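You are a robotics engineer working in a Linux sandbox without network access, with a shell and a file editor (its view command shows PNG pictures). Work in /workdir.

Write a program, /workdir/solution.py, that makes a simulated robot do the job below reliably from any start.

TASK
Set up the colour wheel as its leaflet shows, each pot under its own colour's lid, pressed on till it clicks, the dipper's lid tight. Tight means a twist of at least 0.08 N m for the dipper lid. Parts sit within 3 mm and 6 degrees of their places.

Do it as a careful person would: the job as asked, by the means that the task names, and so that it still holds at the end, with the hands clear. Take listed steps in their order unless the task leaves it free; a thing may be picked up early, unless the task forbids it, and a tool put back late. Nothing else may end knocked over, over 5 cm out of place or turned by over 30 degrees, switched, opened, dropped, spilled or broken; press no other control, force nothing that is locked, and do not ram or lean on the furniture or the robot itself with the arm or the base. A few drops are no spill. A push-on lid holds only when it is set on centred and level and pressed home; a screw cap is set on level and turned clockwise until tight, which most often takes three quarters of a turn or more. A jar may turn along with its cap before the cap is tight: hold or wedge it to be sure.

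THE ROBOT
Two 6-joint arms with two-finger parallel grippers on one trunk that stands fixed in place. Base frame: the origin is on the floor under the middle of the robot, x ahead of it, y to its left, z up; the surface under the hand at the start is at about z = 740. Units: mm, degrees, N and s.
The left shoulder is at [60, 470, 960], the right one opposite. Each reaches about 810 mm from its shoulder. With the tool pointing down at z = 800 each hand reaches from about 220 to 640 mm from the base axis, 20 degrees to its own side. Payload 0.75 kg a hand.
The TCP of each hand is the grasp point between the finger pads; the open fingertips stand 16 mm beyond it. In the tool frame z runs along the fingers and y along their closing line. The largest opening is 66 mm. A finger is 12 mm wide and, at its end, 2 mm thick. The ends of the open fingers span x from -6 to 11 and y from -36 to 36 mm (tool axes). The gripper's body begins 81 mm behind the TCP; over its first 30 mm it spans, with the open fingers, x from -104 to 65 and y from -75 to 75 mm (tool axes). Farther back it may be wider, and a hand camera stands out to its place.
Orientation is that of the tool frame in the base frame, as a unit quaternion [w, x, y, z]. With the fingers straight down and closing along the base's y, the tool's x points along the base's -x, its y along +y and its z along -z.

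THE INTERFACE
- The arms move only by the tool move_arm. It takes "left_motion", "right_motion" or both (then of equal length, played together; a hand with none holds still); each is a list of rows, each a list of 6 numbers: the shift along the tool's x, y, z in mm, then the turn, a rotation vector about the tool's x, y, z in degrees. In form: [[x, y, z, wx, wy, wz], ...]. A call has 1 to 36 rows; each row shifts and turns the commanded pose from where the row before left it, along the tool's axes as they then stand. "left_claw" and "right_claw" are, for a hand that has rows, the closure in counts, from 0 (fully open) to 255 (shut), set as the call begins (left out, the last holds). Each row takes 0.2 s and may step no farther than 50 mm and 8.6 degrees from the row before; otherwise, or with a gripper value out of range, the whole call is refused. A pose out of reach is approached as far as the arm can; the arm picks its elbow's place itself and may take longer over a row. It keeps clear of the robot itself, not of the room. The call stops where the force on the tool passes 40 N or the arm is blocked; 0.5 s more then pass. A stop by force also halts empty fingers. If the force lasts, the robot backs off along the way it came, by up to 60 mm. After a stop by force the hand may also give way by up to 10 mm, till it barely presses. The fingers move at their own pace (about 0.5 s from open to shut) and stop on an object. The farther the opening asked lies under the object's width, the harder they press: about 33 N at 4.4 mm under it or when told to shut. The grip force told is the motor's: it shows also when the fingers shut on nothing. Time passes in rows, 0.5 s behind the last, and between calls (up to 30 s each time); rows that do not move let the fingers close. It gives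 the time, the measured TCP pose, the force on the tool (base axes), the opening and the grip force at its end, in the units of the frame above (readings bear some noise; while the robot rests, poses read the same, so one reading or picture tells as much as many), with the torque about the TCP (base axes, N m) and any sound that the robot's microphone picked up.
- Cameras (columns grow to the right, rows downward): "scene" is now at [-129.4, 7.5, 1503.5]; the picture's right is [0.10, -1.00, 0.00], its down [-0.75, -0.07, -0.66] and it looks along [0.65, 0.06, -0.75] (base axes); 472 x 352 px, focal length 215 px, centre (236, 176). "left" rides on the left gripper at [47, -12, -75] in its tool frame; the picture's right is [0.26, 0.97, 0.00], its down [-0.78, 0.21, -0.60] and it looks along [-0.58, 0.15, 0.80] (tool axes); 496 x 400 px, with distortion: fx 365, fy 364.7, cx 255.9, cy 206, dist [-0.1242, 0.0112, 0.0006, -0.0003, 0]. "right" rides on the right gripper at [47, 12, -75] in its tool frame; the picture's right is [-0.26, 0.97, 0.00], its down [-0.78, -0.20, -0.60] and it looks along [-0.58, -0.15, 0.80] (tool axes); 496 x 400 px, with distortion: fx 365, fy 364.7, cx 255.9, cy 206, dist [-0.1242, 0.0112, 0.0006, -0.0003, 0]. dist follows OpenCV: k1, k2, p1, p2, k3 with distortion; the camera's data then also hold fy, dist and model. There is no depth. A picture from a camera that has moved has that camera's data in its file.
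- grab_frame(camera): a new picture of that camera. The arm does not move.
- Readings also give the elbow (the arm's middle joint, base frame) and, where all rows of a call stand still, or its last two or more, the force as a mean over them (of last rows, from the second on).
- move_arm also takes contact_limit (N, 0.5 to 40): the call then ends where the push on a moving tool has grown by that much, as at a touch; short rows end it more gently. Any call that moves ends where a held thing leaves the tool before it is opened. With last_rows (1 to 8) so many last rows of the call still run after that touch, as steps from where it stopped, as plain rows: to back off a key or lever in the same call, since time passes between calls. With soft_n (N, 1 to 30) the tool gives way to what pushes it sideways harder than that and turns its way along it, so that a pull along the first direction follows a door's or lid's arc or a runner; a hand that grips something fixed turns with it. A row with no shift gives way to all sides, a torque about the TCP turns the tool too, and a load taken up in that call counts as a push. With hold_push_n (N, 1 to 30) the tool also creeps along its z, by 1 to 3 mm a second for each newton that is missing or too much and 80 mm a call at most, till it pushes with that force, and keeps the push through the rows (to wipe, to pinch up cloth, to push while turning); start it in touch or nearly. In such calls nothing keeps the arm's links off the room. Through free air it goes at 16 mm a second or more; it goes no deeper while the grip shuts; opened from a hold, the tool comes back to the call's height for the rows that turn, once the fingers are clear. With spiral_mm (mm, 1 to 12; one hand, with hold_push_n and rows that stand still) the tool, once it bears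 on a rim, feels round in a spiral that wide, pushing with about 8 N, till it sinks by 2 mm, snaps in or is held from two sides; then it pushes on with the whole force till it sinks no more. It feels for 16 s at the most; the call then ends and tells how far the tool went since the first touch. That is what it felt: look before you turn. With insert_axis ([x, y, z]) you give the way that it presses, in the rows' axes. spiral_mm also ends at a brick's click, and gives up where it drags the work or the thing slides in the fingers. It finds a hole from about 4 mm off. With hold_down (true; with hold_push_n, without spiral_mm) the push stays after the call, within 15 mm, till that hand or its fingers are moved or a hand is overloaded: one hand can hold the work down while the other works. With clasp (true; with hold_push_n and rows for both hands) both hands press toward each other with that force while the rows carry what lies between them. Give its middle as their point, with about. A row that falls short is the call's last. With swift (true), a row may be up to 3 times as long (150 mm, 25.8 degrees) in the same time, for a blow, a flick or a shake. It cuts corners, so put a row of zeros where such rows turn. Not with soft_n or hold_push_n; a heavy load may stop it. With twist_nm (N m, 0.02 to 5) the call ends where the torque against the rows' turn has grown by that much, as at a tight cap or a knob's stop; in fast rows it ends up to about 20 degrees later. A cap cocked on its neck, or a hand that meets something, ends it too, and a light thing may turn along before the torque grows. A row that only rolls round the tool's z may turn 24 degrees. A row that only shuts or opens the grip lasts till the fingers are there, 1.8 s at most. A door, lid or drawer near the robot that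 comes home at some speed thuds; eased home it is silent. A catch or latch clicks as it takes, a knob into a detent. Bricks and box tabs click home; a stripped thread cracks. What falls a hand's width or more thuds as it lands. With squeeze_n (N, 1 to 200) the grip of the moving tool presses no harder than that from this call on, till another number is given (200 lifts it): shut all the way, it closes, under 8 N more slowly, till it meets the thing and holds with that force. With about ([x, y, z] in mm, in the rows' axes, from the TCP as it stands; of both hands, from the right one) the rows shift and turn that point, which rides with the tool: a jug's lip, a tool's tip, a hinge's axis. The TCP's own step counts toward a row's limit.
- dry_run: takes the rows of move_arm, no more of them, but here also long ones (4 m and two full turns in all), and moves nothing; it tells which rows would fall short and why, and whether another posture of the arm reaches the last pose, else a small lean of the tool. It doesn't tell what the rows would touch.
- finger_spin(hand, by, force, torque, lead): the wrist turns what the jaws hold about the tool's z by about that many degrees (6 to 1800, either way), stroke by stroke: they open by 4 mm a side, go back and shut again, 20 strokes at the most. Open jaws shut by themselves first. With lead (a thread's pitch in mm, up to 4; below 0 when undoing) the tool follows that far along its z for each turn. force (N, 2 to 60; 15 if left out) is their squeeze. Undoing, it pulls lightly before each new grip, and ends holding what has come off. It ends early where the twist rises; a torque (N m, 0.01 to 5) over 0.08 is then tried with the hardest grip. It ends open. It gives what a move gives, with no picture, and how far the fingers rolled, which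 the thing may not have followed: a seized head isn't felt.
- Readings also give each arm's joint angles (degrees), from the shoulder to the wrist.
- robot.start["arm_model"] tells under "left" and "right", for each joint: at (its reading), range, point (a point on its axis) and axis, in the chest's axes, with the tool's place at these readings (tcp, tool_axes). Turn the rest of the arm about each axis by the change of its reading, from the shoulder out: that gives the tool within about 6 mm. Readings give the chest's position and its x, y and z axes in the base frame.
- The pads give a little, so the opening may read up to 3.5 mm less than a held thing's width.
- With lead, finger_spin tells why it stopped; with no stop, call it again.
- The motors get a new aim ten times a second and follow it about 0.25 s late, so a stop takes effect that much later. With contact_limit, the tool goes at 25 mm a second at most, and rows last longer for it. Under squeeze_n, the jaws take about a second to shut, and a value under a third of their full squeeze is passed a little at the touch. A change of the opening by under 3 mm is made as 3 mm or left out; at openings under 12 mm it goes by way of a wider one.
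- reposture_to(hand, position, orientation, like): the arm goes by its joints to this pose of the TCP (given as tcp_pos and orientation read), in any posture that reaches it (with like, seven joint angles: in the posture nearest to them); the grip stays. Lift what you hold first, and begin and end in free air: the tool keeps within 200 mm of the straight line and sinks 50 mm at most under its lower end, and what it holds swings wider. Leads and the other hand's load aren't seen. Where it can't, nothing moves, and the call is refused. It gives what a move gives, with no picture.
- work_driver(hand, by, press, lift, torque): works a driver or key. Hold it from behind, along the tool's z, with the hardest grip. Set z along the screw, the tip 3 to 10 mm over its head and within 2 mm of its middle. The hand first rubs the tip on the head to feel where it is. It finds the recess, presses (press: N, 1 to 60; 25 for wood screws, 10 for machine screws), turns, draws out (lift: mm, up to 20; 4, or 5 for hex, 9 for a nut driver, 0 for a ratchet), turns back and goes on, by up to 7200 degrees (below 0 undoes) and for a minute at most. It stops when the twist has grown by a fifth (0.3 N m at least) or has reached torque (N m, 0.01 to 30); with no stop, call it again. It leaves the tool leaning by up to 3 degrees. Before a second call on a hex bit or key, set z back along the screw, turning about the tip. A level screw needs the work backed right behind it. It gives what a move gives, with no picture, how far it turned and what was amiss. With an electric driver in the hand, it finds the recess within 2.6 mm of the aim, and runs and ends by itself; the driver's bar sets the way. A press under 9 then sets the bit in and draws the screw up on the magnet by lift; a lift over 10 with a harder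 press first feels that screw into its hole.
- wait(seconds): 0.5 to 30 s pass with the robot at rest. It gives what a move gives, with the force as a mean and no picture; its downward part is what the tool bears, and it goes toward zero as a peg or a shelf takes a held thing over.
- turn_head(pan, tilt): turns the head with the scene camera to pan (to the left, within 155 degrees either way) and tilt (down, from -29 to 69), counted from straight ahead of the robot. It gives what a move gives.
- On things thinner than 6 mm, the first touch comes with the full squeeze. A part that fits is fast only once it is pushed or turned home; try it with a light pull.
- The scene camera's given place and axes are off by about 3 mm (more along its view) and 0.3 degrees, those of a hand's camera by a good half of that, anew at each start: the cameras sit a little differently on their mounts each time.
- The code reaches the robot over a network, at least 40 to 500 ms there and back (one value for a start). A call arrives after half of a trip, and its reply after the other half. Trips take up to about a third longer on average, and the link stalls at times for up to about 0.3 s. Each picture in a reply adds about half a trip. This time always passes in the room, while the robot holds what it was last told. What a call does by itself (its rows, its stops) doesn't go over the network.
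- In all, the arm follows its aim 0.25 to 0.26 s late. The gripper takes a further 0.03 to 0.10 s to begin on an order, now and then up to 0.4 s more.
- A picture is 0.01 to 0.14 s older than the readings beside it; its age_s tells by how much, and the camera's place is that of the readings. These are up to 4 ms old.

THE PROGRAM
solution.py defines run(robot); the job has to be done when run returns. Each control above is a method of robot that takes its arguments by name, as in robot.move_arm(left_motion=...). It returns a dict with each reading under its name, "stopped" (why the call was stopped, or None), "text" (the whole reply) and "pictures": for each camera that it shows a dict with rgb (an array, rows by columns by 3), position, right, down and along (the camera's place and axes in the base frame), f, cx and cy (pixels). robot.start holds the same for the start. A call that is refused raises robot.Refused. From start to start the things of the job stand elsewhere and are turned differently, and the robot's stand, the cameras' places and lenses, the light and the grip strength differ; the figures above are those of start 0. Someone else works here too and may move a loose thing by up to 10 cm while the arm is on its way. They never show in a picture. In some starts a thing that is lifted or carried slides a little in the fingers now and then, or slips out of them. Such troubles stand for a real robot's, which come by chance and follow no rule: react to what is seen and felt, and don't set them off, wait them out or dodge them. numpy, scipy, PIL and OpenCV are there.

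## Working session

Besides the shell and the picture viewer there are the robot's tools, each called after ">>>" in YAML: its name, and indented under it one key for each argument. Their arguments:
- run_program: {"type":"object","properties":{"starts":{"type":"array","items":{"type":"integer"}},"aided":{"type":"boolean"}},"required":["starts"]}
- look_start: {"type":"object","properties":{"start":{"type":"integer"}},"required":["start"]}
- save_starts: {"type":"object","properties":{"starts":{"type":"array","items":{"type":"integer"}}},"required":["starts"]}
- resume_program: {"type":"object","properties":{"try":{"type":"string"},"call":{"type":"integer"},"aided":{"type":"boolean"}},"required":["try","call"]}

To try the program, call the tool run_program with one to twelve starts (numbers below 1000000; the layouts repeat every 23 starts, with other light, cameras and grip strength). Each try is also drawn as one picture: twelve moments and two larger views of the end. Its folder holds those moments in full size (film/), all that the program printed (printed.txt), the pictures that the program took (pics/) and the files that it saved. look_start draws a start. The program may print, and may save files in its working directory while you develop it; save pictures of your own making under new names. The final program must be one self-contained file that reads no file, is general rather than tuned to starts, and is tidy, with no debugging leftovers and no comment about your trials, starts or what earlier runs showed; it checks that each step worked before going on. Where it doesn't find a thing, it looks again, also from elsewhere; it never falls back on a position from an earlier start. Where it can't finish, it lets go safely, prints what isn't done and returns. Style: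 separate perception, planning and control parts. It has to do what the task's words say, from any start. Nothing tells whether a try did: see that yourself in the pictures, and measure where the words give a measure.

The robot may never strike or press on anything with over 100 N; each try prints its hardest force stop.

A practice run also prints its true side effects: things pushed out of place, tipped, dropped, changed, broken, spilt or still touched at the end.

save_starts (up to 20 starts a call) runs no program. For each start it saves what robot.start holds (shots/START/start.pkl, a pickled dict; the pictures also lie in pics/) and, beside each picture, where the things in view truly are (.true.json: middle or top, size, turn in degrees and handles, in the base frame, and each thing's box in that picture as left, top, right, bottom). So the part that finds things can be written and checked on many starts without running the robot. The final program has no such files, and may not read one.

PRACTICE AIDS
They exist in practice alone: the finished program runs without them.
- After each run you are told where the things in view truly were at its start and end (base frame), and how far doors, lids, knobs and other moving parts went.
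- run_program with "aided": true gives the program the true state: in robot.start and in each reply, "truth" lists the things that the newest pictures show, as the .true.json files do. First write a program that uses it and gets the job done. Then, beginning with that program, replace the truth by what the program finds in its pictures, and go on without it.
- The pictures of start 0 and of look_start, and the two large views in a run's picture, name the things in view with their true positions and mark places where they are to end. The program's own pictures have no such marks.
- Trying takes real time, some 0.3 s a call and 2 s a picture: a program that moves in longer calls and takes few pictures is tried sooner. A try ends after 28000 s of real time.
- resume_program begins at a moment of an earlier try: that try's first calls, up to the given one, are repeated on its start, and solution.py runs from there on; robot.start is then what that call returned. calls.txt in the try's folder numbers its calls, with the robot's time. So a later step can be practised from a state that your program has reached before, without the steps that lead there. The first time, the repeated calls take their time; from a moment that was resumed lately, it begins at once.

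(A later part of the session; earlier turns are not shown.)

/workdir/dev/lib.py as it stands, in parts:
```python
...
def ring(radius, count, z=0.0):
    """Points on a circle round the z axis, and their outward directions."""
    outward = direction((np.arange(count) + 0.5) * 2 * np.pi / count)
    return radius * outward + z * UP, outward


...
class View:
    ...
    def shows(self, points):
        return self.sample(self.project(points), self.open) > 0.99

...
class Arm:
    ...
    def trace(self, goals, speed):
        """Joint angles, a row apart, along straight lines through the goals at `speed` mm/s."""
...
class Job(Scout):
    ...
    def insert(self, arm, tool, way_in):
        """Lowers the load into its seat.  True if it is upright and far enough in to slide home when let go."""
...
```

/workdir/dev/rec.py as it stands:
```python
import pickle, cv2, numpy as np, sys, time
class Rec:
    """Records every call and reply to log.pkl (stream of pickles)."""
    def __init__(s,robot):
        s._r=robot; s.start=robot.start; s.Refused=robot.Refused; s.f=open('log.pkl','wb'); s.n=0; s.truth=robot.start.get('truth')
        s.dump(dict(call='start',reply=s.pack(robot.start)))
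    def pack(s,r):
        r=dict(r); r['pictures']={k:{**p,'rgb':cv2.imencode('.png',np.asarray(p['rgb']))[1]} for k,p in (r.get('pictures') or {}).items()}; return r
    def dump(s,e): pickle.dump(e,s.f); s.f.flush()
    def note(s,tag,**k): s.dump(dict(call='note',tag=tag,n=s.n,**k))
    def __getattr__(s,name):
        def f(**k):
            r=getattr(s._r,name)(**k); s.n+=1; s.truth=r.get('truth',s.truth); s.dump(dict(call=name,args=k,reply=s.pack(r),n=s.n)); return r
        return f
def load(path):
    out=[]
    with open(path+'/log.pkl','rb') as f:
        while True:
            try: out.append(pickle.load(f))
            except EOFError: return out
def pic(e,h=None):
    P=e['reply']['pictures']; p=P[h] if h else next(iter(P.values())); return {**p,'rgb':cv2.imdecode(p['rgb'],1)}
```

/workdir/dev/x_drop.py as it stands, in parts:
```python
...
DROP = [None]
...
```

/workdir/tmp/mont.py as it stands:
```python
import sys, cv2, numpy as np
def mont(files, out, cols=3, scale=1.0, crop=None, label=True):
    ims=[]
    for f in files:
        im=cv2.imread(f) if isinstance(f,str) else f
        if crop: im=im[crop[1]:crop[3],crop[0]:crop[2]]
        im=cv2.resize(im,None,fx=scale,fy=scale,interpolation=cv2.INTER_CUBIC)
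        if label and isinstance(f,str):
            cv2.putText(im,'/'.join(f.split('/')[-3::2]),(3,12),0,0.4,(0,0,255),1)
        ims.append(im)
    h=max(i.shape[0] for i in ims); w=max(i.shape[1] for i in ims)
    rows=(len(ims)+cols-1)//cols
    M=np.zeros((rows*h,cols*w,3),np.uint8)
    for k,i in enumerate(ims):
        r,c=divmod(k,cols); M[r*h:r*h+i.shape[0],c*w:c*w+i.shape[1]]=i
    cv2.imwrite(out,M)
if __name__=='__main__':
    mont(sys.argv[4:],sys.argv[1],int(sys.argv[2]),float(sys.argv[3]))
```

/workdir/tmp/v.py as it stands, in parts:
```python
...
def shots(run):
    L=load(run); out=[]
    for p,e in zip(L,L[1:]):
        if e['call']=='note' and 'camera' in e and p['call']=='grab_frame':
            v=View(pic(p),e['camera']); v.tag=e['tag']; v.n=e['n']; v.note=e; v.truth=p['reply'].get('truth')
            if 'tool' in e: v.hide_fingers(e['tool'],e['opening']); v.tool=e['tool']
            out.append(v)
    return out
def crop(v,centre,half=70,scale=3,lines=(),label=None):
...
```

>>> run_program:
  starts: [23,24,25,26,28,34]
  aided: true

```text
start 23: the program ran to its end; ended at 3144 s after 1739 calls; force stops 0; side effects: none; picture: runs/034_start23/film.png
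truly, at the start (base frame, mm): colour wheel disc middle [510.0, 60.0, 760.0], turned -90.0 degrees; yellow paint pot middle [450.0, 260.0, 769.0], turned -123.0 degrees; orange paint pot middle [628.0, 281.0, 769.0], turned -147.0 degrees; red paint pot middle [454.0, 404.0, 769.0], turned -104.0 degrees; pink paint pot middle [653.0, 107.0, 769.0], turned -71.0 degrees; purple paint pot middle [399.0, 198.0, 769.0], turned -167.0 degrees; blue paint pot middle [400.0, 396.0, 769.0], turned 170.0 degrees; teal paint pot middle [438.0, 317.0, 769.0], turned 11.0 degrees; green paint pot middle [344.0, 302.0, 757.0], turned 43.0 degrees; water dipper middle [639.0, 360.0, 777.0], turned 64.0 degrees; yellow pot lid middle [326.0, -266.0, 745.0], turned -18.0 degrees; orange pot lid middle [443.0, -296.0, 757.0], turned 68.0 degrees; red pot lid middle [645.0, -132.0, 757.0], turned -36.0 degrees; pink pot lid middle [388.0, -81.0, 753.0], turned 71.0 degrees; purple pot lid middle [542.0, -81.0, 757.0], turned 103.0 degrees; blue pot lid middle [433.0, -156.0, 757.0], turned -90.0 degrees
truly, at the end (base frame, mm): colour wheel disc middle [510.0, 59.0, 760.0], turned -91.0 degrees; yellow paint pot middle [745.0, 250.0, 755.0], turned 173.0 degrees; pink paint pot middle [461.0, 13.0, 774.0], turned -74.0 degrees; purple paint pot middle [443.0, 61.0, 774.0], turned -177.0 degrees; blue paint pot middle [463.0, 109.0, 774.0], turned 149.0 degrees; teal paint pot middle [512.0, 128.0, 774.0], turned -12.0 degrees; green paint pot middle [559.0, 106.0, 774.0], turned 82.0 degrees; water dipper middle [510.0, 59.0, 782.0], turned 27.0 degrees; yellow pot lid middle [326.0, -266.0, 745.0], turned -18.0 degrees; orange pot lid middle [558.0, 11.0, 790.0], turned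 -163.0 degrees; red pot lid middle [508.0, -8.0, 790.0], turned -47.0 degrees; pink pot lid middle [461.0, 13.0, 790.0], turned -60.0 degrees; purple pot lid middle [443.0, 61.0, 790.0], turned 124.0 degrees; blue pot lid middle [463.0, 109.0, 790.0], turned -146.0 degrees; teal pot lid middle [512.0, 128.0, 790.0], turned 24.0 degrees; green pot lid middle [559.0, 106.0, 790.0], turned 180.0 degrees
stuck dipper lid the dipper lid would not go into its place
stuck yellow pot the yellow pot could not be found
calls 1739 cpu 117

start 24: the program ran to its end; ended at 2662 s after 1738 calls; force stops 0; side effects: none; picture: runs/034_start24/film.png
truly, at the start (base frame, mm): colour wheel disc middle [510.0, 10.0, 760.0], turned -90.0 degrees; yellow paint pot middle [380.0, 12.0, 757.0], turned -96.0 degrees; orange paint pot middle [651.0, 188.0, 769.0], turned -71.0 degrees; red paint pot middle [448.0, 196.0, 769.0], turned 104.0 degrees; pink paint pot middle [569.0, 226.0, 769.0], turned -90.0 degrees; purple paint pot middle [354.0, 272.0, 757.0], turned 89.0 degrees; blue paint pot middle [440.0, 277.0, 769.0], turned -152.0 degrees; teal paint pot middle [506.0, 218.0, 769.0], turned 82.0 degrees; green paint pot middle [444.0, 347.0, 769.0], turned 143.0 degrees; water dipper middle [623.0, 329.0, 777.0], turned 30.0 degrees; yellow pot lid middle [504.0, -269.0, 757.0], turned 128.0 degrees; orange pot lid middle [374.0, -303.0, 745.0], turned 36.0 degrees; red pot lid middle [654.0, -165.0, 757.0], turned 63.0 degrees; pink pot lid middle [472.0, -154.0, 757.0], turned 1.0 degrees; purple pot lid middle [560.0, -129.0, 757.0], turned 7.0 degrees; blue pot lid middle [433.0, -206.0, 757.0], turned -90.0 degrees
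truly, at the end (base frame, mm): colour wheel disc middle [511.0, 10.0, 760.0], turned -90.0 degrees; yellow paint pot middle [579.0, 9.0, 774.0], turned 101.0 degrees; orange paint pot middle [559.0, -38.0, 774.0], turned -63.0 degrees; pink paint pot middle [462.0, -39.0, 774.0], turned 58.0 degrees; green paint pot middle [559.0, 58.0, 774.0], turned 152.0 degrees; water dipper middle [511.0, 10.0, 782.0], turned -31.0 degrees; yellow pot lid middle [579.0, 9.0, 790.0], turned -131.0 degrees; orange pot lid middle [559.0, -38.0, 790.0], turned 103.0 degrees; red pot lid middle [511.0, -58.0, 790.0], turned 74.0 degrees; purple pot lid middle [443.0, 10.0, 791.0], turned 15.0 degrees; blue pot lid middle [463.0, 57.0, 790.0], turned -101.0 degrees; teal pot lid middle [511.0, 78.0, 790.0], turned -58.0 degrees; green pot lid middle [327.0, 43.0, 745.0], turned -94.0 degrees; dipper lid middle [511.0, 10.0, 805.0], turned 37.0 degrees
stuck green lid the green lid could not be found
stuck purple lid the purple lid could not be found
stuck pink lid the pink lid could not be found
calls 1738 cpu 128

start 25: the program ran to its end; ended at 3493 s after 2378 calls; force stops 0; side effects: wheel pot blue on the floor; picture: runs/034_start25/film.png
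truly, at the start (base frame, mm): colour wheel disc middle [510.0, 60.0, 760.0], turned -90.0 degrees; yellow paint pot middle [501.0, 276.0, 769.0], turned -90.0 degrees; orange paint pot middle [587.0, 211.0, 769.0], turned 103.0 degrees; red paint pot middle [446.0, 207.0, 769.0], turned -98.0 degrees; pink paint pot middle [657.0, 160.0, 769.0], turned -76.0 degrees; purple paint pot middle [348.0, 334.0, 757.0], turned -104.0 degrees; blue paint pot middle [342.0, 278.0, 757.0], turned 42.0 degrees; teal paint pot middle [378.0, 219.0, 757.0], turned -46.0 degrees; green paint pot middle [427.0, 317.0, 769.0], turned 145.0 degrees; water dipper middle [533.0, 412.0, 777.0], turned 28.0 degrees; yellow pot lid middle [495.0, -223.0, 757.0], turned -155.0 degrees; orange pot lid middle [401.0, -283.0, 757.0], turned -45.0 degrees; red pot lid middle [569.0, -156.0, 757.0], turned -90.0 degrees; pink pot lid middle [322.0, -42.0, 745.0], turned 99.0 degrees; purple pot lid middle [647.0, -109.0, 757.0], turned 147.0 degrees; blue pot lid middle [364.0, -132.0, 745.0], turned -36.0 degrees
truly, at the end (base frame, mm): colour wheel disc middle [511.0, 59.0, 760.0], turned -90.0 degrees; yellow paint pot middle [577.0, 54.0, 779.0], turned -65.0 degrees; orange paint pot middle [559.0, 11.0, 774.0], turned 93.0 degrees; red paint pot middle [511.0, -9.0, 774.0], turned -131.0 degrees; pink paint pot middle [463.0, 11.0, 774.0], turned -55.0 degrees; purple paint pot middle [443.0, 60.0, 774.0], turned -122.0 degrees; teal paint pot middle [511.0, 127.0, 774.0], turned -45.0 degrees; green paint pot middle [559.0, 107.0, 774.0], turned 100.0 degrees; water dipper middle [511.0, 59.0, 782.0], turned -32.0 degrees; yellow pot lid middle [495.0, -223.0, 757.0], turned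 -155.0 degrees; orange pot lid middle [559.0, 11.0, 790.0], turned 64.0 degrees; red pot lid middle [511.0, -9.0, 791.0], turned -74.0 degrees; pink pot lid middle [463.0, 11.0, 790.0], turned 120.0 degrees; purple pot lid middle [443.0, 60.0, 790.0], turned 176.0 degrees; blue pot lid middle [364.0, -132.0, 745.0], turned -36.0 degrees; teal pot lid middle [511.0, 127.0, 790.0], turned -21.0 degrees
stuck dipper lid the dipper lid would not go into its place
stuck yellow pot the yellow pot could not be found
stuck blue pot the blue pot could not be found
stuck red lid the red lid would not go into its place
calls 2378 cpu 198

start 26: the program ran to its end; ended at 4670 s after 3096 calls; force stops 0; side effects: wheel pot purple on the floor; picture: runs/034_start26/film.png
truly, at the start (base frame, mm): colour wheel disc middle [510.0, -40.0, 760.0], turned -90.0 degrees; yellow paint pot middle [415.0, 315.0, 769.0], turned 128.0 degrees; orange paint pot middle [551.0, 138.0, 769.0], turned 114.0 degrees; red paint pot middle [370.0, 237.0, 757.0], turned -160.0 degrees; pink paint pot middle [629.0, 108.0, 769.0], turned 173.0 degrees; purple paint pot middle [351.0, 164.0, 757.0], turned 152.0 degrees; blue paint pot middle [484.0, 247.0, 769.0], turned 85.0 degrees; teal paint pot middle [473.0, 114.0, 769.0], turned 145.0 degrees; green paint pot middle [407.0, 93.0, 769.0], turned -66.0 degrees; water dipper middle [636.0, 190.0, 777.0], turned 73.0 degrees; yellow pot lid middle [399.0, -341.0, 757.0], turned 136.0 degrees; red pot lid middle [659.0, -186.0, 757.0], turned 177.0 degrees; pink pot lid middle [433.0, -190.0, 757.0], turned -90.0 degrees; purple pot lid middle [665.0, -135.0, 757.0], turned 23.0 degrees; blue pot lid middle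 [295.0, -191.0, 745.0], turned 151.0 degrees; teal pot lid middle [487.0, -229.0, 757.0], turned -90.0 degrees
truly, at the end (base frame, mm): colour wheel disc middle [510.0, -41.0, 760.0], turned -91.0 degrees; yellow paint pot middle [578.0, -42.0, 774.0], turned 51.0 degrees; orange paint pot middle [557.0, -90.0, 774.0], turned 46.0 degrees; red paint pot middle [266.0, 152.0, 755.0], turned -95.0 degrees; pink paint pot middle [466.0, -90.0, 778.0], turned 162.0 degrees; blue paint pot middle [462.0, 8.0, 774.0], turned 61.0 degrees; teal paint pot middle [511.0, 27.0, 774.0], turned 136.0 degrees; green paint pot middle [559.0, 6.0, 774.0], turned -37.0 degrees; water dipper middle [510.0, -41.0, 782.0], turned 147.0 degrees; orange pot lid middle [511.0, -92.0, 774.0], turned 84.0 degrees; red pot lid middle [659.0, -186.0, 757.0], turned 177.0 degrees; pink pot lid middle [433.0, -190.0, 757.0], turned -90.0 degrees; purple pot lid middle [665.0, -135.0, 757.0], turned 23.0 degrees; blue pot lid middle [462.0, 8.0, 790.0], turned -160.0 degrees; teal pot lid middle [352.0, -6.0, 745.0], turned 174.0 degrees; green pot lid middle [325.0, 16.0, 745.0], turned -143.0 degrees
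stuck dipper lid the dipper lid would not go into its place
stuck pink pot the pink pot could not be found
stuck red pot the red pot could not be found
stuck purple pot the purple pot could not be found
stuck green lid the green lid could not be found
stuck teal lid the teal lid could not be found
stuck orange lid the orange lid would not go into its place
calls 3096 cpu 275

start 28: the program ran to its end; ended at 2515 s after 1582 calls; force stops 0; side effects: none; picture: runs/034_start28/film.png
truly, at the start (base frame, mm): colour wheel disc middle [510.0, 10.0, 760.0], turned -90.0 degrees; yellow paint pot middle [347.0, 256.0, 757.0], turned 26.0 degrees; orange paint pot middle [617.0, 220.0, 769.0], turned -144.0 degrees; red paint pot middle [353.0, 315.0, 757.0], turned -146.0 degrees; pink paint pot middle [664.0, 131.0, 769.0], turned -143.0 degrees; purple paint pot middle [443.0, 271.0, 769.0], turned -157.0 degrees; blue paint pot middle [419.0, 344.0, 769.0], turned 31.0 degrees; teal paint pot middle [447.0, 159.0, 769.0], turned -163.0 degrees; green paint pot middle [482.0, 372.0, 769.0], turned -104.0 degrees; water dipper middle [521.0, 306.0, 777.0], turned -79.0 degrees; yellow pot lid middle [429.0, -306.0, 757.0], turned -165.0 degrees; orange pot lid middle [497.0, -340.0, 757.0], turned 32.0 degrees; red pot lid middle [581.0, -147.0, 757.0], turned -178.0 degrees; pink pot lid middle [446.0, -183.0, 757.0], turned 31.0 degrees; purple pot lid middle [647.0, -191.0, 757.0], turned -172.0 degrees; blue pot lid middle [339.0, -177.0, 745.0], turned -149.0 degrees
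truly, at the end (base frame, mm): colour wheel disc middle [510.0, 10.0, 760.0], turned -90.0 degrees; blue paint pot middle [462.0, 58.0, 774.0], turned 25.0 degrees; green paint pot middle [570.0, 132.0, 767.0], turned 150.0 degrees; water dipper middle [510.0, 10.0, 782.0], turned -92.0 degrees; yellow pot lid middle [578.0, 10.0, 790.0], turned 109.0 degrees; orange pot lid middle [558.0, -39.0, 791.0], turned 13.0 degrees; red pot lid middle [510.0, -58.0, 790.0], turned -178.0 degrees; pink pot lid middle [462.0, -38.0, 790.0], turned 44.0 degrees; purple pot lid middle [443.0, 10.0, 790.0], turned -153.0 degrees; blue pot lid middle [450.0, 114.0, 757.0], turned -125.0 degrees; teal pot lid middle [510.0, 78.0, 790.0], turned -43.0 degrees; green pot lid middle [501.0, -140.0, 757.0], turned -90.0 degrees; dipper lid middle [510.0, 10.0, 805.0], turned 135.0 degrees
stuck green pot no hand can take the green pot to its place
stuck blue lid the blue lid could not be found
stuck orange lid the orange lid could not be found
calls 1582 cpu 128

start 34: the program ran to its end; ended at 870 s after 558 calls; force stops 0; side effects: none; picture: runs/034_start34/film.png
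truly, at the start (base frame, mm): colour wheel disc middle [510.0, -40.0, 760.0], turned -90.0 degrees; yellow paint pot middle [430.0, 212.0, 769.0], turned -128.0 degrees; orange paint pot middle [653.0, -22.0, 769.0], turned -75.0 degrees; red paint pot middle [344.0, 249.0, 757.0], turned 178.0 degrees; pink paint pot middle [630.0, 95.0, 769.0], turned -126.0 degrees; purple paint pot middle [367.0, 130.0, 755.0], turned 90.0 degrees; blue paint pot middle [421.0, 274.0, 769.0], turned 4.0 degrees; teal paint pot middle [367.0, -150.0, 757.0], turned 37.0 degrees; green paint pot middle [460.0, 342.0, 769.0], turned 162.0 degrees; water dipper middle [633.0, 292.0, 777.0], turned -105.0 degrees; yellow pot lid middle [342.0, -361.0, 745.0], turned -26.0 degrees; orange pot lid middle [457.0, -406.0, 757.0], turned -20.0 degrees; red pot lid middle [664.0, -212.0, 757.0], turned -57.0 degrees; pink pot lid middle [433.0, -190.0, 757.0], turned -90.0 degrees; purple pot lid middle [592.0, -219.0, 757.0], turned -144.0 degrees; blue pot lid middle [433.0, -256.0, 757.0], turned -90.0 degrees
truly, at the end (base frame, mm): colour wheel disc middle [510.0, -40.0, 760.0], turned -90.0 degrees; yellow paint pot middle [430.0, 212.0, 769.0], turned -128.0 degrees; orange paint pot middle [293.0, 45.0, 757.0], turned 26.0 degrees; red paint pot middle [344.0, 249.0, 757.0], turned 178.0 degrees; pink paint pot middle [630.0, 95.0, 769.0], turned -126.0 degrees; purple paint pot middle [367.0, 130.0, 755.0], turned 90.0 degrees; blue paint pot middle [421.0, 274.0, 769.0], turned 4.0 degrees; teal paint pot middle [367.0, -150.0, 757.0], turned 37.0 degrees; green paint pot middle [460.0, 342.0, 769.0], turned 162.0 degrees; water dipper middle [507.0, -42.0, 790.0],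 turned -116.0 degrees; yellow pot lid middle [342.0, -361.0, 745.0], turned -26.0 degrees; orange pot lid middle [457.0, -406.0, 757.0], turned -20.0 degrees; red pot lid middle [664.0, -212.0, 757.0], turned -57.0 degrees; pink pot lid middle [433.0, -190.0, 757.0], turned -90.0 degrees; purple pot lid middle [592.0, -219.0, 757.0], turned -144.0 degrees; blue pot lid middle [433.0, -256.0, 757.0], turned -90.0 degrees
stuck dipper the dipper would not go into its place
Stopped: the dipper would not go into its place.
Not done: dipper, dipper lid, pink pot, red pot, orange pot, yellow pot, green pot, teal pot, blue pot, purple pot, green lid, teal lid, blue lid, purple lid, pink lid, red lid, orange lid, yellow lid
calls 558 cpu 125
```

```bash
cd /workdir; cat > tmp/r2.py <<'E'
import re,sys,glob,numpy as np
sys.path.insert(0,'dev'); from rec import load
rows=[]
for f in sorted(sum([glob.glob('runs/%s*/trace.txt'%a) for a in sys.argv[1:]],[])):
    L=load(f[:-10]); S=[e for e in L if e['call']=='note' and e['tag']=='state']
    lines=open(f).read().split('\n')
    for i,l in enumerate(lines):
        m=re.match(r'\s*(\d+)\s+note DROP (.*?) \[(.*?)\](.*)',l)
        if not m: continue
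        n=int(m[1]); p=np.array(m[3].split(),float); w=[e for e in S if e['n']<=n][-1]['state']['wheel'][:2,3]
        rest='\n'.join(lines[i:]).split('> install')[0]
        name=m[2].replace('pot','paint pot').replace(' lid',' pot lid').replace('dipper pot lid','dipper lid'); name='water dipper' if name=='dipper' else name
        T=[t for e in L if e.get('n',0)>n and e['call']=='grab_frame' and e['n']<n+30 for t in e['reply'].get('truth') or [] if t['name']==name][:1]
        off=np.linalg.norm(p[:2]-w)-102
        rows.append((off,' '.join([f[14:-10],'@%d'%n,m[2].ljust(10),'off %3.0f'%off,'z %.0f'%p[2],*['went %3.0f off %3.0f tilt %3d z %d'%(np.linalg.norm(np.array(t['centre'][:2])-p[:2]),np.linalg.norm(np.array(t['centre'][:2])-w)-102,t['tilt'],t['centre'][2]) for t in T],'x%d'%rest.count('> carry'),'STUCK' if 'STUCK' in rest else ''])))
for _,r in sorted(rows): print(r)
E
python3 tmp/r2.py 034
```

```text
28 @101 dipper     off -101 z 843 went   7 off -95 tilt   0 z 782 x1 
23 @100 dipper     off -100 z 825 went   2 off -100 tilt   0 z 782 x1 
34 @118 dipper     off -99 z 842 went  15 off -89 tilt  38 z 790 x11 STUCK
26 @98 dipper     off -96 z 844 went   7 off -101 tilt  20 z 789 x4 
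23 @179 dipper lid off -89 z 838 x11 STUCK
25 @132 dipper lid off -71 z 839 x11 STUCK
24 @177 dipper lid off -56 z 841 x1 
24 @98 dipper     off -54 z 846 went   3 off -53 tilt   0 z 794 x1 
25 @1176 blue pot   off -51 z 860 went 1400 off 1349 tilt  90 z 15 x1 STUCK
24 @1309 pink lid   off -38 z 842 went  31 off -65 tilt 180 z 774 x2 STUCK
24 @1058 purple lid off -35 z 826 went   2 off -36 tilt   0 z 791 x1 STUCK
26 @2117 orange lid off -35 z 820 went  43 off -53 tilt 180 z 774 x11 STUCK
25 @1601 red lid    off -34 z 820 went   5 off -34 tilt   0 z 791 x11 STUCK
28 @1280 orange lid off -34 z 821 went   7 off -41 tilt   0 z 791 x2 STUCK
28 @789 blue lid   off -33 z 837 went  60 off  23 tilt 180 z 757 x3 STUCK
25 @867 yellow pot off -32 z 829 went   9 off -32 tilt  55 z 779 x1 STUCK
24 @737 purple pot off -26 z 840 went   3 off -24 tilt   0 z 786 x1 
26 @873 pink pot   off -16 z 865 went  27 off -37 tilt  50 z 779 x1 STUCK
26 @261 dipper lid off  -7 z 835 x11 STUCK
23 @1077 yellow pot off  -6 z 860 went 213 off 201 tilt  90 z 755 x1 STUCK
28 @631 green pot  off  -2 z 832 went  44 off  34 tilt  90 z 767 x1 STUCK
23 @903 red pot    off  29 z 861 went 262 off 186 tilt  90 z 755 x2 
24 @565 yellow pot off  31 z 833 went  30 off  49 tilt  90 z 767 x3 
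24 @291 pink pot   off  32 z 833 went  52 off  68 tilt  90 z 755 x5 
25 @766 pink pot   off  33 z 871 went  39 off  28 tilt   0 z 769 x1 
24 @489 orange pot off  33 z 837 went   1 off  33 tilt   0 z 769 x2 
28 @548 yellow pot off  34 z 834 went  37 off  41 tilt  90 z 767 x3 
23 @1589 purple lid off  34 z 848 went   3 off  32 tilt   0 z 757 x1 
26 @1681 green lid  off  34 z 847 x1 STUCK
24 @788 green lid  off  35 z 804 x1 STUCK
25 @799 red pot    off  36 z 863 went 154 off 128 tilt   0 z 757 x1 
23 @1488 teal lid   off  36 z 854 x1 
24 @1012 blue lid   off  37 z 797 went  12 off  46 tilt   0 z 745 x1 
24 @1639 orange lid off  38 z 807 went   6 off  38 tilt   0 z 757 x1 
26 @1876 teal lid   off  38 z 850 went  23 off  61 tilt 180 z 745 x1 STUCK
23 @1341 teal pot   off  45 z 862 went   2 off  44 tilt   0 z 769 x1 
25 @1119 green pot  off  49 z 863 went   9 off  49 tilt   0 z 769 x1 
25 @1487 teal lid   off  55 z 847 x1 
28 @407 orange pot off  57 z 821 went 229 off 195 tilt  90 z 755 x5 
26 @3058 yellow lid off  58 z 846 went  17 off  50 tilt   0 z 757 x1 
28 @1544 yellow lid off  62 z 821 went  17 off  75 tilt   0 z 757 x1 
24 @959 teal lid   off  62 z 781 went   4 off  62 tilt   0 z 745 x1 
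28 @1204 pink lid   off  63 z 812 went   7 off  62 tilt   0 z 757 x1 
24 @1687 yellow lid off  63 z 781 went   6 off  58 tilt   0 z 745 x1 
23 @1434 green lid  off  64 z 788 x1 
28 @722 teal lid   off  65 z 813 x2 
23 @1534 blue lid   off  73 z 847 went   1 off  73 tilt  21 z 762 x2 
26 @1085 red pot    off  96 z 861 went  77 off 171 tilt 180 z 757 x1 STUCK
26 @1456 blue pot   off 103 z 860 went   2 off 104 tilt   0 z 769 x1 
24 @435 red pot    off 106 z 819 went  34 off  94 tilt  90 z 755 x2 
23 @1661 red lid    off 107 z 850 went   5 off 105 tilt   0 z 757 x1 
25 @2341 orange lid off 134 z 850 went   9 off 133 tilt   0 z 757 x1 
26 @1489 purple pot off 139 z 860 went 326 off 450 tilt  90 z 15 x1 STUCK
25 @1368 purple pot off 174 z 862 went 106 off 270 tilt  90 z 755 x2 
28 @298 red pot    off 198 z 831 went 117 off 315 tilt  90 z 755 x3 
```

```bash
cd /workdir; t(){ awk -v a=$2 -v b=$3 '$1>=a && $1<=b' runs/034_start$1/trace.txt | grep -v "settle\|let_go\|= None$\|wheel True" | sed 's/  */ /g' | cut -c1-190 | head -$4; echo; }; t 24 1058 1110 14; t 25 1601 1660 16; t 28 1280 1330 14; t 23 179 260 26
```

```text
1058 note DROP purple lid [441.9 8.9 825.7] ([443.0, 10.0, 791.0], 0, 15.0)
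1058 SLIP
1058 > carry purple lid
1066 < triangulate purple lid [441.1 7.2 762. ]<0.0@82 = None ([443.0, 10.0, 791.0], 0, 15.0)
1066 < locate_closely purple lid = False
1068 < recognise purple lid [441.1 7.2 762. ]<0.0@82 = None ([443.0, 10.0, 791.0], 0, 15.0)
1070 < recognise purple lid [441.1 7.2 762. ]<0.0@82 = None ([443.0, 10.0, 791.0], 0, 15.0)
1072 < recognise purple lid [441.1 7.2 762. ]<0.0@82 = None ([443.0, 10.0, 791.0], 0, 15.0)
1076 < recognise purple lid [441.1 7.2 762. ]<0.0@82 = None ([443.0, 10.0, 791.0], 0, 15.0)
1078 < recognise purple lid [441.1 7.2 762. ]<0.0@82 = None ([443.0, 10.0, 791.0], 0, 15.0)
1080 < recognise purple lid [441.1 7.2 762. ]<0.0@82 = None ([443.0, 10.0, 791.0], 0, 15.0)
1082 < recognise purple lid [441.1 7.2 762. ]<0.0@82 = None ([443.0, 10.0, 791.0], 0, 15.0)
1084 < recognise purple lid [441.1 7.2 762. ]<0.0@82 = None ([443.0, 10.0, 791.0], 0, 15.0)
1088 < recognise purple lid [441.1 7.2 762. ]<0.0@82 = None ([443.0, 10.0, 791.0], 0, 15.0)

1601 note DROP red lid [506.4 -9.4 820.4] ([511.0, -9.0, 791.0], 0, -74.0)
1601 SLIP
1601 > carry red lid
1608 < triangulate red lid [506.6 -10.4 762. ]<0.0@70 = None ([511.0, -9.0, 791.0], 0, -74.0)
1608 < locate_closely red lid = False
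1610 < recognise red lid [506.6 -10.4 762. ]<0.0@70 = None ([511.0, -9.0, 791.0], 0, -74.0)
1614 < recognise red lid [506.6 -10.4 762. ]<0.0@70 = None ([511.0, -9.0, 791.0], 0, -74.0)
1616 < recognise red lid [506.6 -10.4 762. ]<0.0@70 = None ([511.0, -9.0, 791.0], 0, -74.0)
1620 < recognise red lid [506.6 -10.4 762. ]<0.0@70 = None ([511.0, -9.0, 791.0], 0, -74.0)
1622 < recognise red lid [506.6 -10.4 762. ]<0.0@70 = None ([511.0, -9.0, 791.0], 0, -74.0)
1624 < recognise red lid [506.6 -10.4 762. ]<0.0@70 = None ([511.0, -9.0, 791.0], 0, -74.0)
1626 < recognise red lid [506.6 -10.4 762. ]<0.0@70 = None ([511.0, -9.0, 791.0], 0, -74.0)
1630 < recognise red lid [506.6 -10.4 762. ]<0.0@70 = None ([511.0, -9.0, 791.0], 0, -74.0)
1632 < recognise red lid [506.6 -10.4 762. ]<0.0@70 = None ([511.0, -9.0, 791.0], 0, -74.0)
1636 < recognise red lid [506.6 -10.4 762. ]<0.0@70 = None ([511.0, -9.0, 791.0], 0, -74.0)
1638 < recognise red lid [506.6 -10.4 762. ]<0.0@70 = None ([511.0, -9.0, 791.0], 0, -74.0)

1280 note DROP orange lid [562.1 -44.9 820.7] ([558.0, -39.0, 791.0], 0, 13.0)
1280 SLIP
1280 > carry orange lid
1287 < triangulate orange lid [562.5 -43.8 762. ]<0.0@125 = None ([558.0, -39.0, 791.0], 0, 13.0)
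1287 < locate_closely orange lid = False
1289 < recognise orange lid [562.5 -43.8 762. ]<0.0@125 = None ([558.0, -39.0, 791.0], 0, 13.0)
1291 < recognise orange lid [562.5 -43.8 762. ]<0.0@125 = None ([558.0, -39.0, 791.0], 0, 13.0)
1293 < recognise orange lid [562.5 -43.8 762. ]<0.0@125 = None ([558.0, -39.0, 791.0], 0, 13.0)
1295 < recognise orange lid [562.5 -43.8 762. ]<0.0@125 = None ([558.0, -39.0, 791.0], 0, 13.0)
1297 < recognise orange lid [562.5 -43.8 762. ]<0.0@125 = None ([558.0, -39.0, 791.0], 0, 13.0)
1299 < recognise orange lid [562.5 -43.8 762. ]<0.0@125 = None ([558.0, -39.0, 791.0], 0, 13.0)
1301 < recognise orange lid [562.5 -43.8 762. ]<0.0@125 = None ([558.0, -39.0, 791.0], 0, 13.0)
1303 < recognise orange lid [562.5 -43.8 762. ]<0.0@125 = None ([558.0, -39.0, 791.0], 0, 13.0)
1305 < recognise orange lid [562.5 -43.8 762. ]<0.0@125 = None ([558.0, -39.0, 791.0], 0, 13.0)

 179 note DROP dipper lid [502.8 47.6 838.4]
 179 SLIP
 179 > carry dipper lid
 187 < locate_closely dipper lid = False
 193 < recognise dipper lid [477. -2.3 781.1]<1.3@148 = [477. -2.3 781.2]<1.3@148
 201 < triangulate dipper lid [477. -2.3 781.2]<1.3@148 = [476.4 -2.7 780.6]<1.7@-143
 201 < locate_closely dipper lid = True
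 201 < locate dipper lid = True
 201 plan dipper lid [476.4 -2.7 780.6]<1.7@-143 Move(0.3 L lean 16 goal None)
 206 < recognise dipper lid [476.4 -2.7 780.6]<1.7@-143 = [475.6 -2.1 780.7]<1.7@-144
 208 < pick L dipper lid [ 0.4 -0.2 10.5]<164.0@150 = True
 208 > seat L
 212 < recognise dipper lid [511.8 56.9 856. ]<0.5@-34 = [512.9 55.6 856.4]<0.5@25
 212 < hover L [510. 58.1 825.7]<163.6@-40 = 
 212 < recognise dipper [508.2 60.4 805.1]<0.1@22 [3. 3. 0.5 0. 0. 0. ] = None ([510.0, 60.0, 782.0], 0, 30.0)
 212 < check_seat L = True
 216 < lower L [508.7 60.2 824.4]<163.9@-39 4.30 = 4.59
 224 < wiggled = 4.73
 224 < insert L [508.7 60.2 824.4]<163.9@-39 4.30 = True
 227 < seat = True
 227 < carry = L
 230 < find_wheel L = [509.1 58.9 769. ]<0.1@-72
 236 < triangulate dipper lid [508.3 59.7 815.2]<0.1@-72 = [509.8 56.9 818. ]<1.4@136
 236 < locate_closely dipper lid = True
 236 < locate dipper lid = True
 236 < inspect L dipper lid = False
```

```bash
cd /workdir; python3 tmp/sum.py 034_start23 034_start25 034_start26 034_start34 | grep -A0 "dipper" | cut -c1-700; cat > tmp/r8.py <<'E'
from v import *
# args: run:call:x,y,z:count ...
rows=[]
for a in sys.argv[1:]:
    run,n,c,k=a.split(':'); V=[v for v in shots('runs/'+run) if v.n>int(n)][:int(k)]
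    rows+=[crop(v,[float(x) for x in c.split(',')],75,2,label=run[-2:]+' '+str(v.n)) for v in V]
while len(rows)%5: rows.append(rows[0]*0)
cv2.imwrite('tmp/a.png',np.vstack([np.hstack(rows[i:i+5]) for i in range(0,len(rows),5)]))
E
python3 tmp/r8.py 034_start23:227:510,60,805:5 034_start25:132:510,60,805:5 034_start26:261:510,-40,805:5  034_start34:118:510,-40,795:5
```

```text
80 dipper: P(0.0,L,16) note DROP dipper [511.4  58.9 824.7] ([510.0, 60.0, 782.0], 0, 30.0) SLIP LOCATE_LYING_DIPPER-NO TRI-NO LOCATE_CLOSELY-NO TRI P(0.1,L,16) low 5.61 FIND_WHEEL TRI 
166 dipper lid: P(5.2,R,31) note DROP dipper lid [502.8  47.6 838.4] SLIP TRI-NO LOCATE_CLOSELY-NO TRI P(0.3,L,16) low 4.59 WIG 4.73 FIND_WHEEL TRI INSPECT-NO TRI P(0.0,L,16) low 4.59 WIG 4.34 FIND_WHEEL TRI INSPECT-NO TRI P(0.0,L,16) low 4.18 WIG 4.00 FIND_WHEEL TRI INSPECT-NO TRI P(0.0,L,16) low 4.43 WIG 4.36 FIND_WHEEL TRI INSPECT-NO TRI P(0.0,L,16) low 4.47 WIG 4.22 FIND_WHEEL TRI sF sF sF sF sF sF sF sF sF sF sF sF sF sF sF SCREW-NO TRI P(0.0,L,16) low 4.36 WIG 4.56 FIND_WHEEL TRI sF sF sF SCREW-NO TRI P(0.0,L,16) low 4.64 WIG 4.88 FIND_WHEEL TRI INSPECT-NO TRI P(0.0,L,16) low 3.78 WIG 3.81 FIND_WHEEL TRI sF sF sF SCREW-NO TRI P(0.0,L,16) low 4.10 WIG 4.14 FIND_WHEEL TRI INSPECT-NO TRI 
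--
80 dipper: P(0.1,L,16) low 8.78 FIND_WHEEL TRI 
118 dipper lid: P(4.9,R,31) note DROP dipper lid [502.8  28.7 838.6] SLIP TRI-NO LOCATE_CLOSELY-NO TRI P(1.2,L,22) low 4.11 WIG 3.64 FIND_WHEEL TRI sF sF sF SCREW-NO TRI P(0.0,L,16) low 3.86 WIG 3.90 FIND_WHEEL TRI INSPECT-NO TRI P(0.0,L,16) low 3.92 WIG 3.69 FIND_WHEEL TRI INSPECT-NO TRI P(0.0,L,16) low 3.75 WIG 3.85 FIND_WHEEL TRI sF sF sF sF sF sF SCREW-NO TRI-NO LOCATE_CLOSELY-NO TRI P(0.0,L,16) low 4.16 WIG 4.39 FIND_WHEEL TRI INSPECT-NO TRI P(0.0,L,16) low 3.96 WIG 4.18 FIND_WHEEL TRI INSPECT-NO TRI P(0.0,L,16) low 3.97 WIG 3.89 FIND_WHEEL TRI INSPECT-NO TRI P(0.0,L,16) low 4.01 WIG 3.82 FIND_WHEEL TRI INSPECT-NO TRI P(0.0,L,16) low 3.75 WIG 3.77 FIND_WHEEL TRI INSPECT-NO TRI P(0.0,L,1
--
80 dipper: P(3.2,L,27) note DROP dipper [511.2 -34.5 843.6] ([509.0, -41.0, 789.0], 20, 32.0) SLIP LOCATE_LYING_DIPPER-NO TRI P(1.2,R,16) low 4.80 FIND_WHEEL TRI-NO LOCATE_CLOSELY-NO TRI-NO LOCATE_CLOSELY-NO LOCATE-NO INSPECT-NO TRI LOCATE_FOOT-NO LOCATE_CLOSELY-NO TRI LOCATE_FOOT-NO LOCATE_CLOSELY-NO LOCATE-NO TRI LOCATE_FOOT-NO LOCATE_CLOSELY-NO TRI P(1.3,R,16) SLIP LOCATE_LYING_DIPPER-NO TRI-NO LOCATE_CLOSELY-NO TRI P(0.3,R,22) low 10.31 WIG 0.74 FIND_WHEEL TRI 
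249 dipper lid: P(0.1,R,16) note DROP dipper lid [ 562.3 -120.7  834.7] SLIP TRI-NO LOCATE_CLOSELY-NO P(0.1,R,16) low 4.76 WIG 4.77 FIND_WHEEL TRI sF sF sF sF sF sF SCREW-NO TRI P(0.2,R,16) low 4.62 WIG 4.54 FIND_WHEEL TRI INSPECT-NO TRI P(0.2,R,16) low 4.48 WIG 4.57 FIND_WHEEL TRI INSPECT-NO TRI P(0.2,R,16) low 4.29 WIG 4.34 FIND_WHEEL TRI INSPECT-NO TRI P(0.2,R,16) low 4.99 WIG 5.16 FIND_WHEEL TRI sF sF sF SCREW-NO TRI P(0.2,R,16) low 3.76 WIG 3.84 FIND_WHEEL TRI sF sF sF sF sF sF SCREW-NO TRI-NO LOCATE_CLOSELY-NO TRI P(0.3,R,22) low 5.64 WIG 5.69 FIND_WHEEL TRI INSPECT-NO TRI P(0.2,R,16) low 4.02 WIG 4.04 FIND_WHEEL TRI INSPECT-NO TRI P(0.2,R,16) low 4.11 WIG 4.32 FIND_WHEEL TRI INSPECT-N
--
98 dipper: P(3.5,L,27) note DROP dipper [517.  -31.3 842. ] ([507.0, -42.0, 790.0], 38, -116.0) SLIP LOCATE_LYING_DIPPER-NO TRI-NO LOCATE_CLOSELY-NO TRI-NO LOCATE_CLOSELY-NO LOCATE-NO LOCATE_LYING_DIPPER-NO TRI-NO LOCATE_CLOSELY-NO TRI-NO LOCATE_CLOSELY-NO LOCATE-NO LOCATE_LYING_DIPPER-NO TRI-NO LOCATE_CLOSELY-NO TRI-NO LOCATE_CLOSELY-NO LOCATE-NO LOCATE_LYING_DIPPER-NO TRI-NO LOCATE_CLOSELY-NO TRI-NO LOCATE_CLOSELY-NO LOCATE-NO LOCATE_LYING_DIPPER-NO TRI-NO LOCATE_CLOSELY-NO TRI-NO LOCATE_CLOSELY-NO LOCATE-NO LOCATE_LYING_DIPPER-NO TRI-NO LOCATE_CLOSELY-NO TRI-NO LOCATE_CLOSELY-NO LOCATE-NO LOCATE_LYING_DIPPER-NO TRI-NO LOCATE_CLOSELY-NO TRI-NO LOCATE_CLOSELY-NO LOCATE-NO LOCATE_LYING_DIPPE
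```

View /workdir/tmp/a.png

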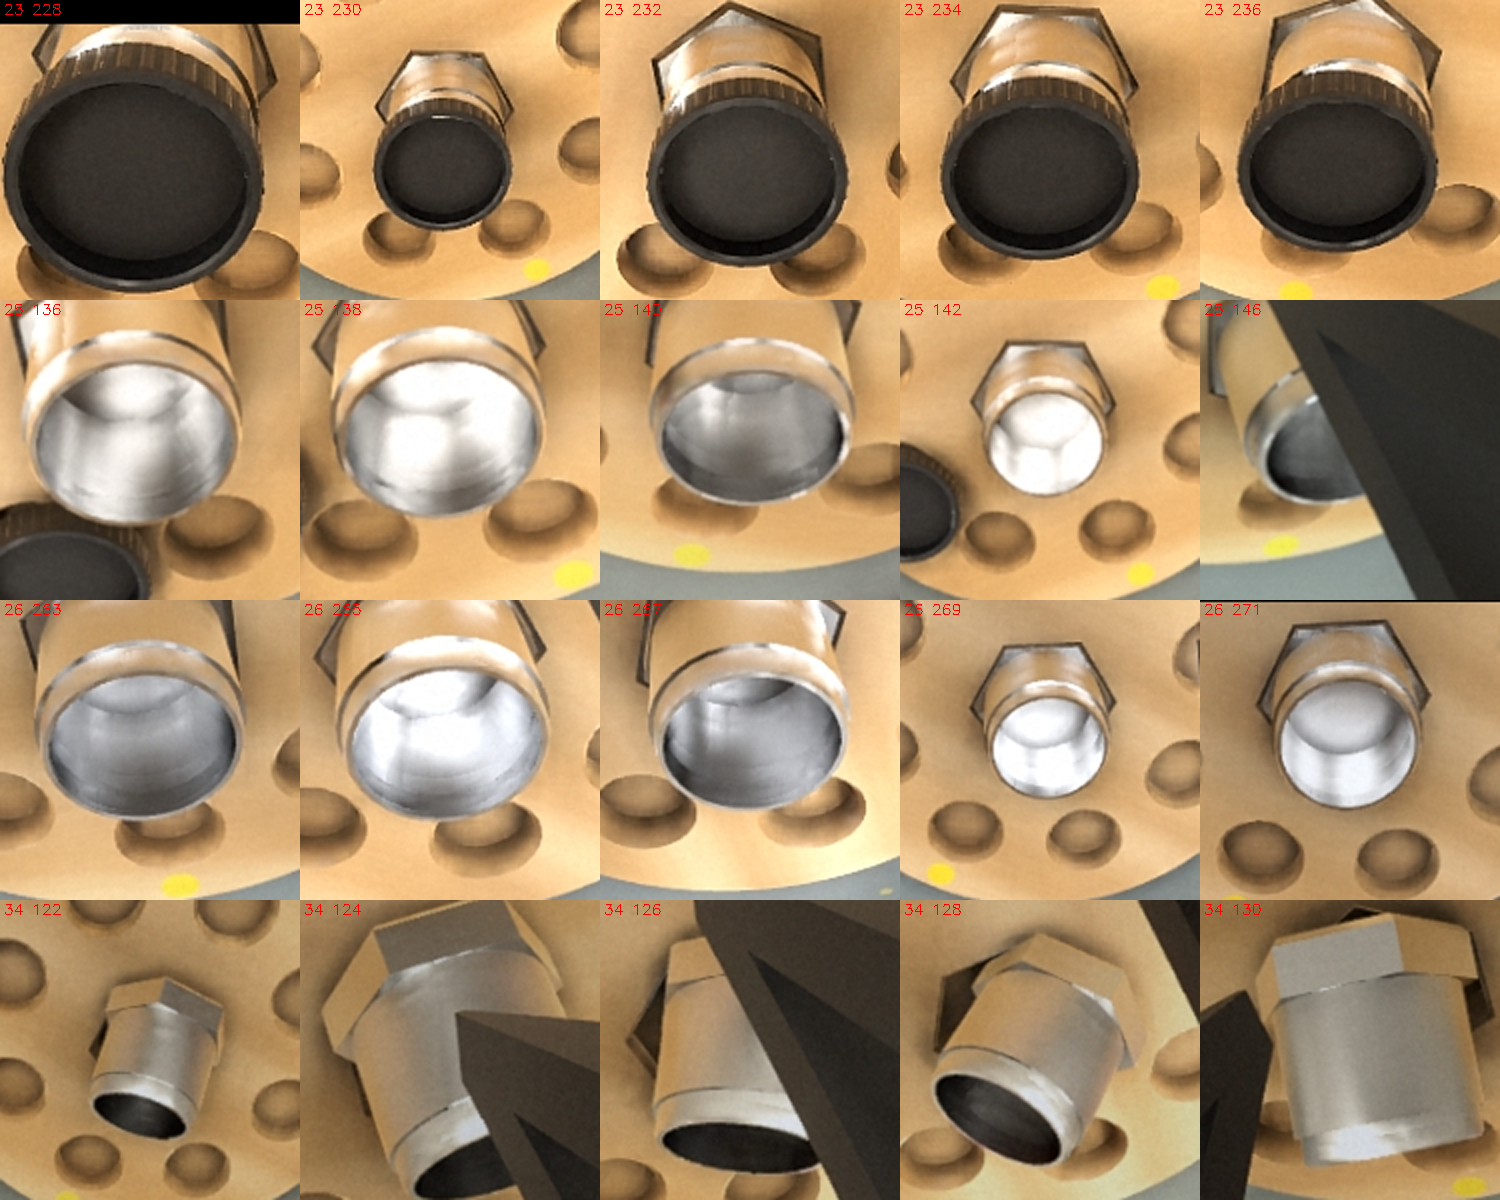

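```bash
cd /workdir; cat > tmp/r9.py <<'E'
from v import *
# nearest views of a place after a call
rows=[]
for a in sys.argv[1:]:
    run,n,c,k=a.split(':'); c=np.array([float(x) for x in c.split(',')])
    V=[v for v in shots('runs/'+run) if int(n)<v.n<int(n)+60 and v.shows(c+ring(15,6)[0]).all()]
    V=sorted(V,key=lambda v:np.linalg.norm(v.eye-c))[:int(k)]
    rows+=[crop(v,c,50,3,label='%s %d d%.0f'%(run[-2:],v.n,np.linalg.norm(v.eye-c))) for v in V]
while len(rows)%5: rows.append(rows[0]*0)
cv2.imwrite('tmp/a.png',np.vstack([np.hstack(rows[i:i+5]) for i in range(0,len(rows),5)]))
E
grep -h "note STUCK" runs/034_*/trace.txt | cut -c1-150; python3 tmp/r9.py 034_start24:788:327,43,745:2 034_start26:1681:325,16,745:1 034_start28:789:450,114,757:2 034_start24:1309:490,-20,774:3 034_start25:867:577,54,779:2 034_start26:1085:266,152,757:2 032_start25:0:479,238,769:1 034_start28:631:570,132,767:2
```

```text
 866  note STUCK the dipper lid would not go into its place
1309  note STUCK the yellow pot could not be found ([745.0, 250.0, 755.0], 90, 173.0)
 945  note STUCK the green lid could not be found
1296  note STUCK the purple lid could not be found ([443.0, 10.0, 791.0], 0, 15.0)
1597  note STUCK the pink lid could not be found ([475.0, -8.0, 774.0], 180, -104.0)
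 755  note STUCK the dipper lid would not go into its place
1106  note STUCK the yellow pot could not be found ([577.0, 54.0, 779.0], 55, -64.0)
1355  note STUCK the blue pot could not be found ([-950.0, 1862.0, 15.0], 90, -153.0)
2329  note STUCK the red lid would not go into its place ([511.0, -9.0, 791.0], 0, -74.0)
 861  note STUCK the dipper lid would not go into its place
1073  note STUCK the pink pot could not be found ([466.0, -90.0, 779.0], 50, 163.0)
1289  note STUCK the red pot could not be found ([317.0, 152.0, 757.0], 180, -123.0)
1669  note STUCK the purple pot could not be found ([239.0, 488.0, 15.0], 90, 136.0)
1865  note STUCK the green lid could not be found ([326.0, 16.0, 745.0], 180, -143.0)
2066  note STUCK the teal lid could not be found ([352.0, -6.0, 745.0], 180, 174.0)
3047  note STUCK the orange lid would not go into its place ([511.0, -92.0, 774.0], 180, 84.0)
 640  note STUCK no hand can take the green pot to its place ([570.0, 132.0, 767.0], 90, 150.0)
1161  note STUCK the blue lid could not be found ([450.0, 114.0, 757.0], 180, -125.0)
1529  note STUCK the orange lid could not be found ([558.0, -39.0, 791.0], 0, 13.0)
 554  note STUCK the dipper would not go into its place ([507.0, -42.0, 790.0], 38, -116.0)
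```

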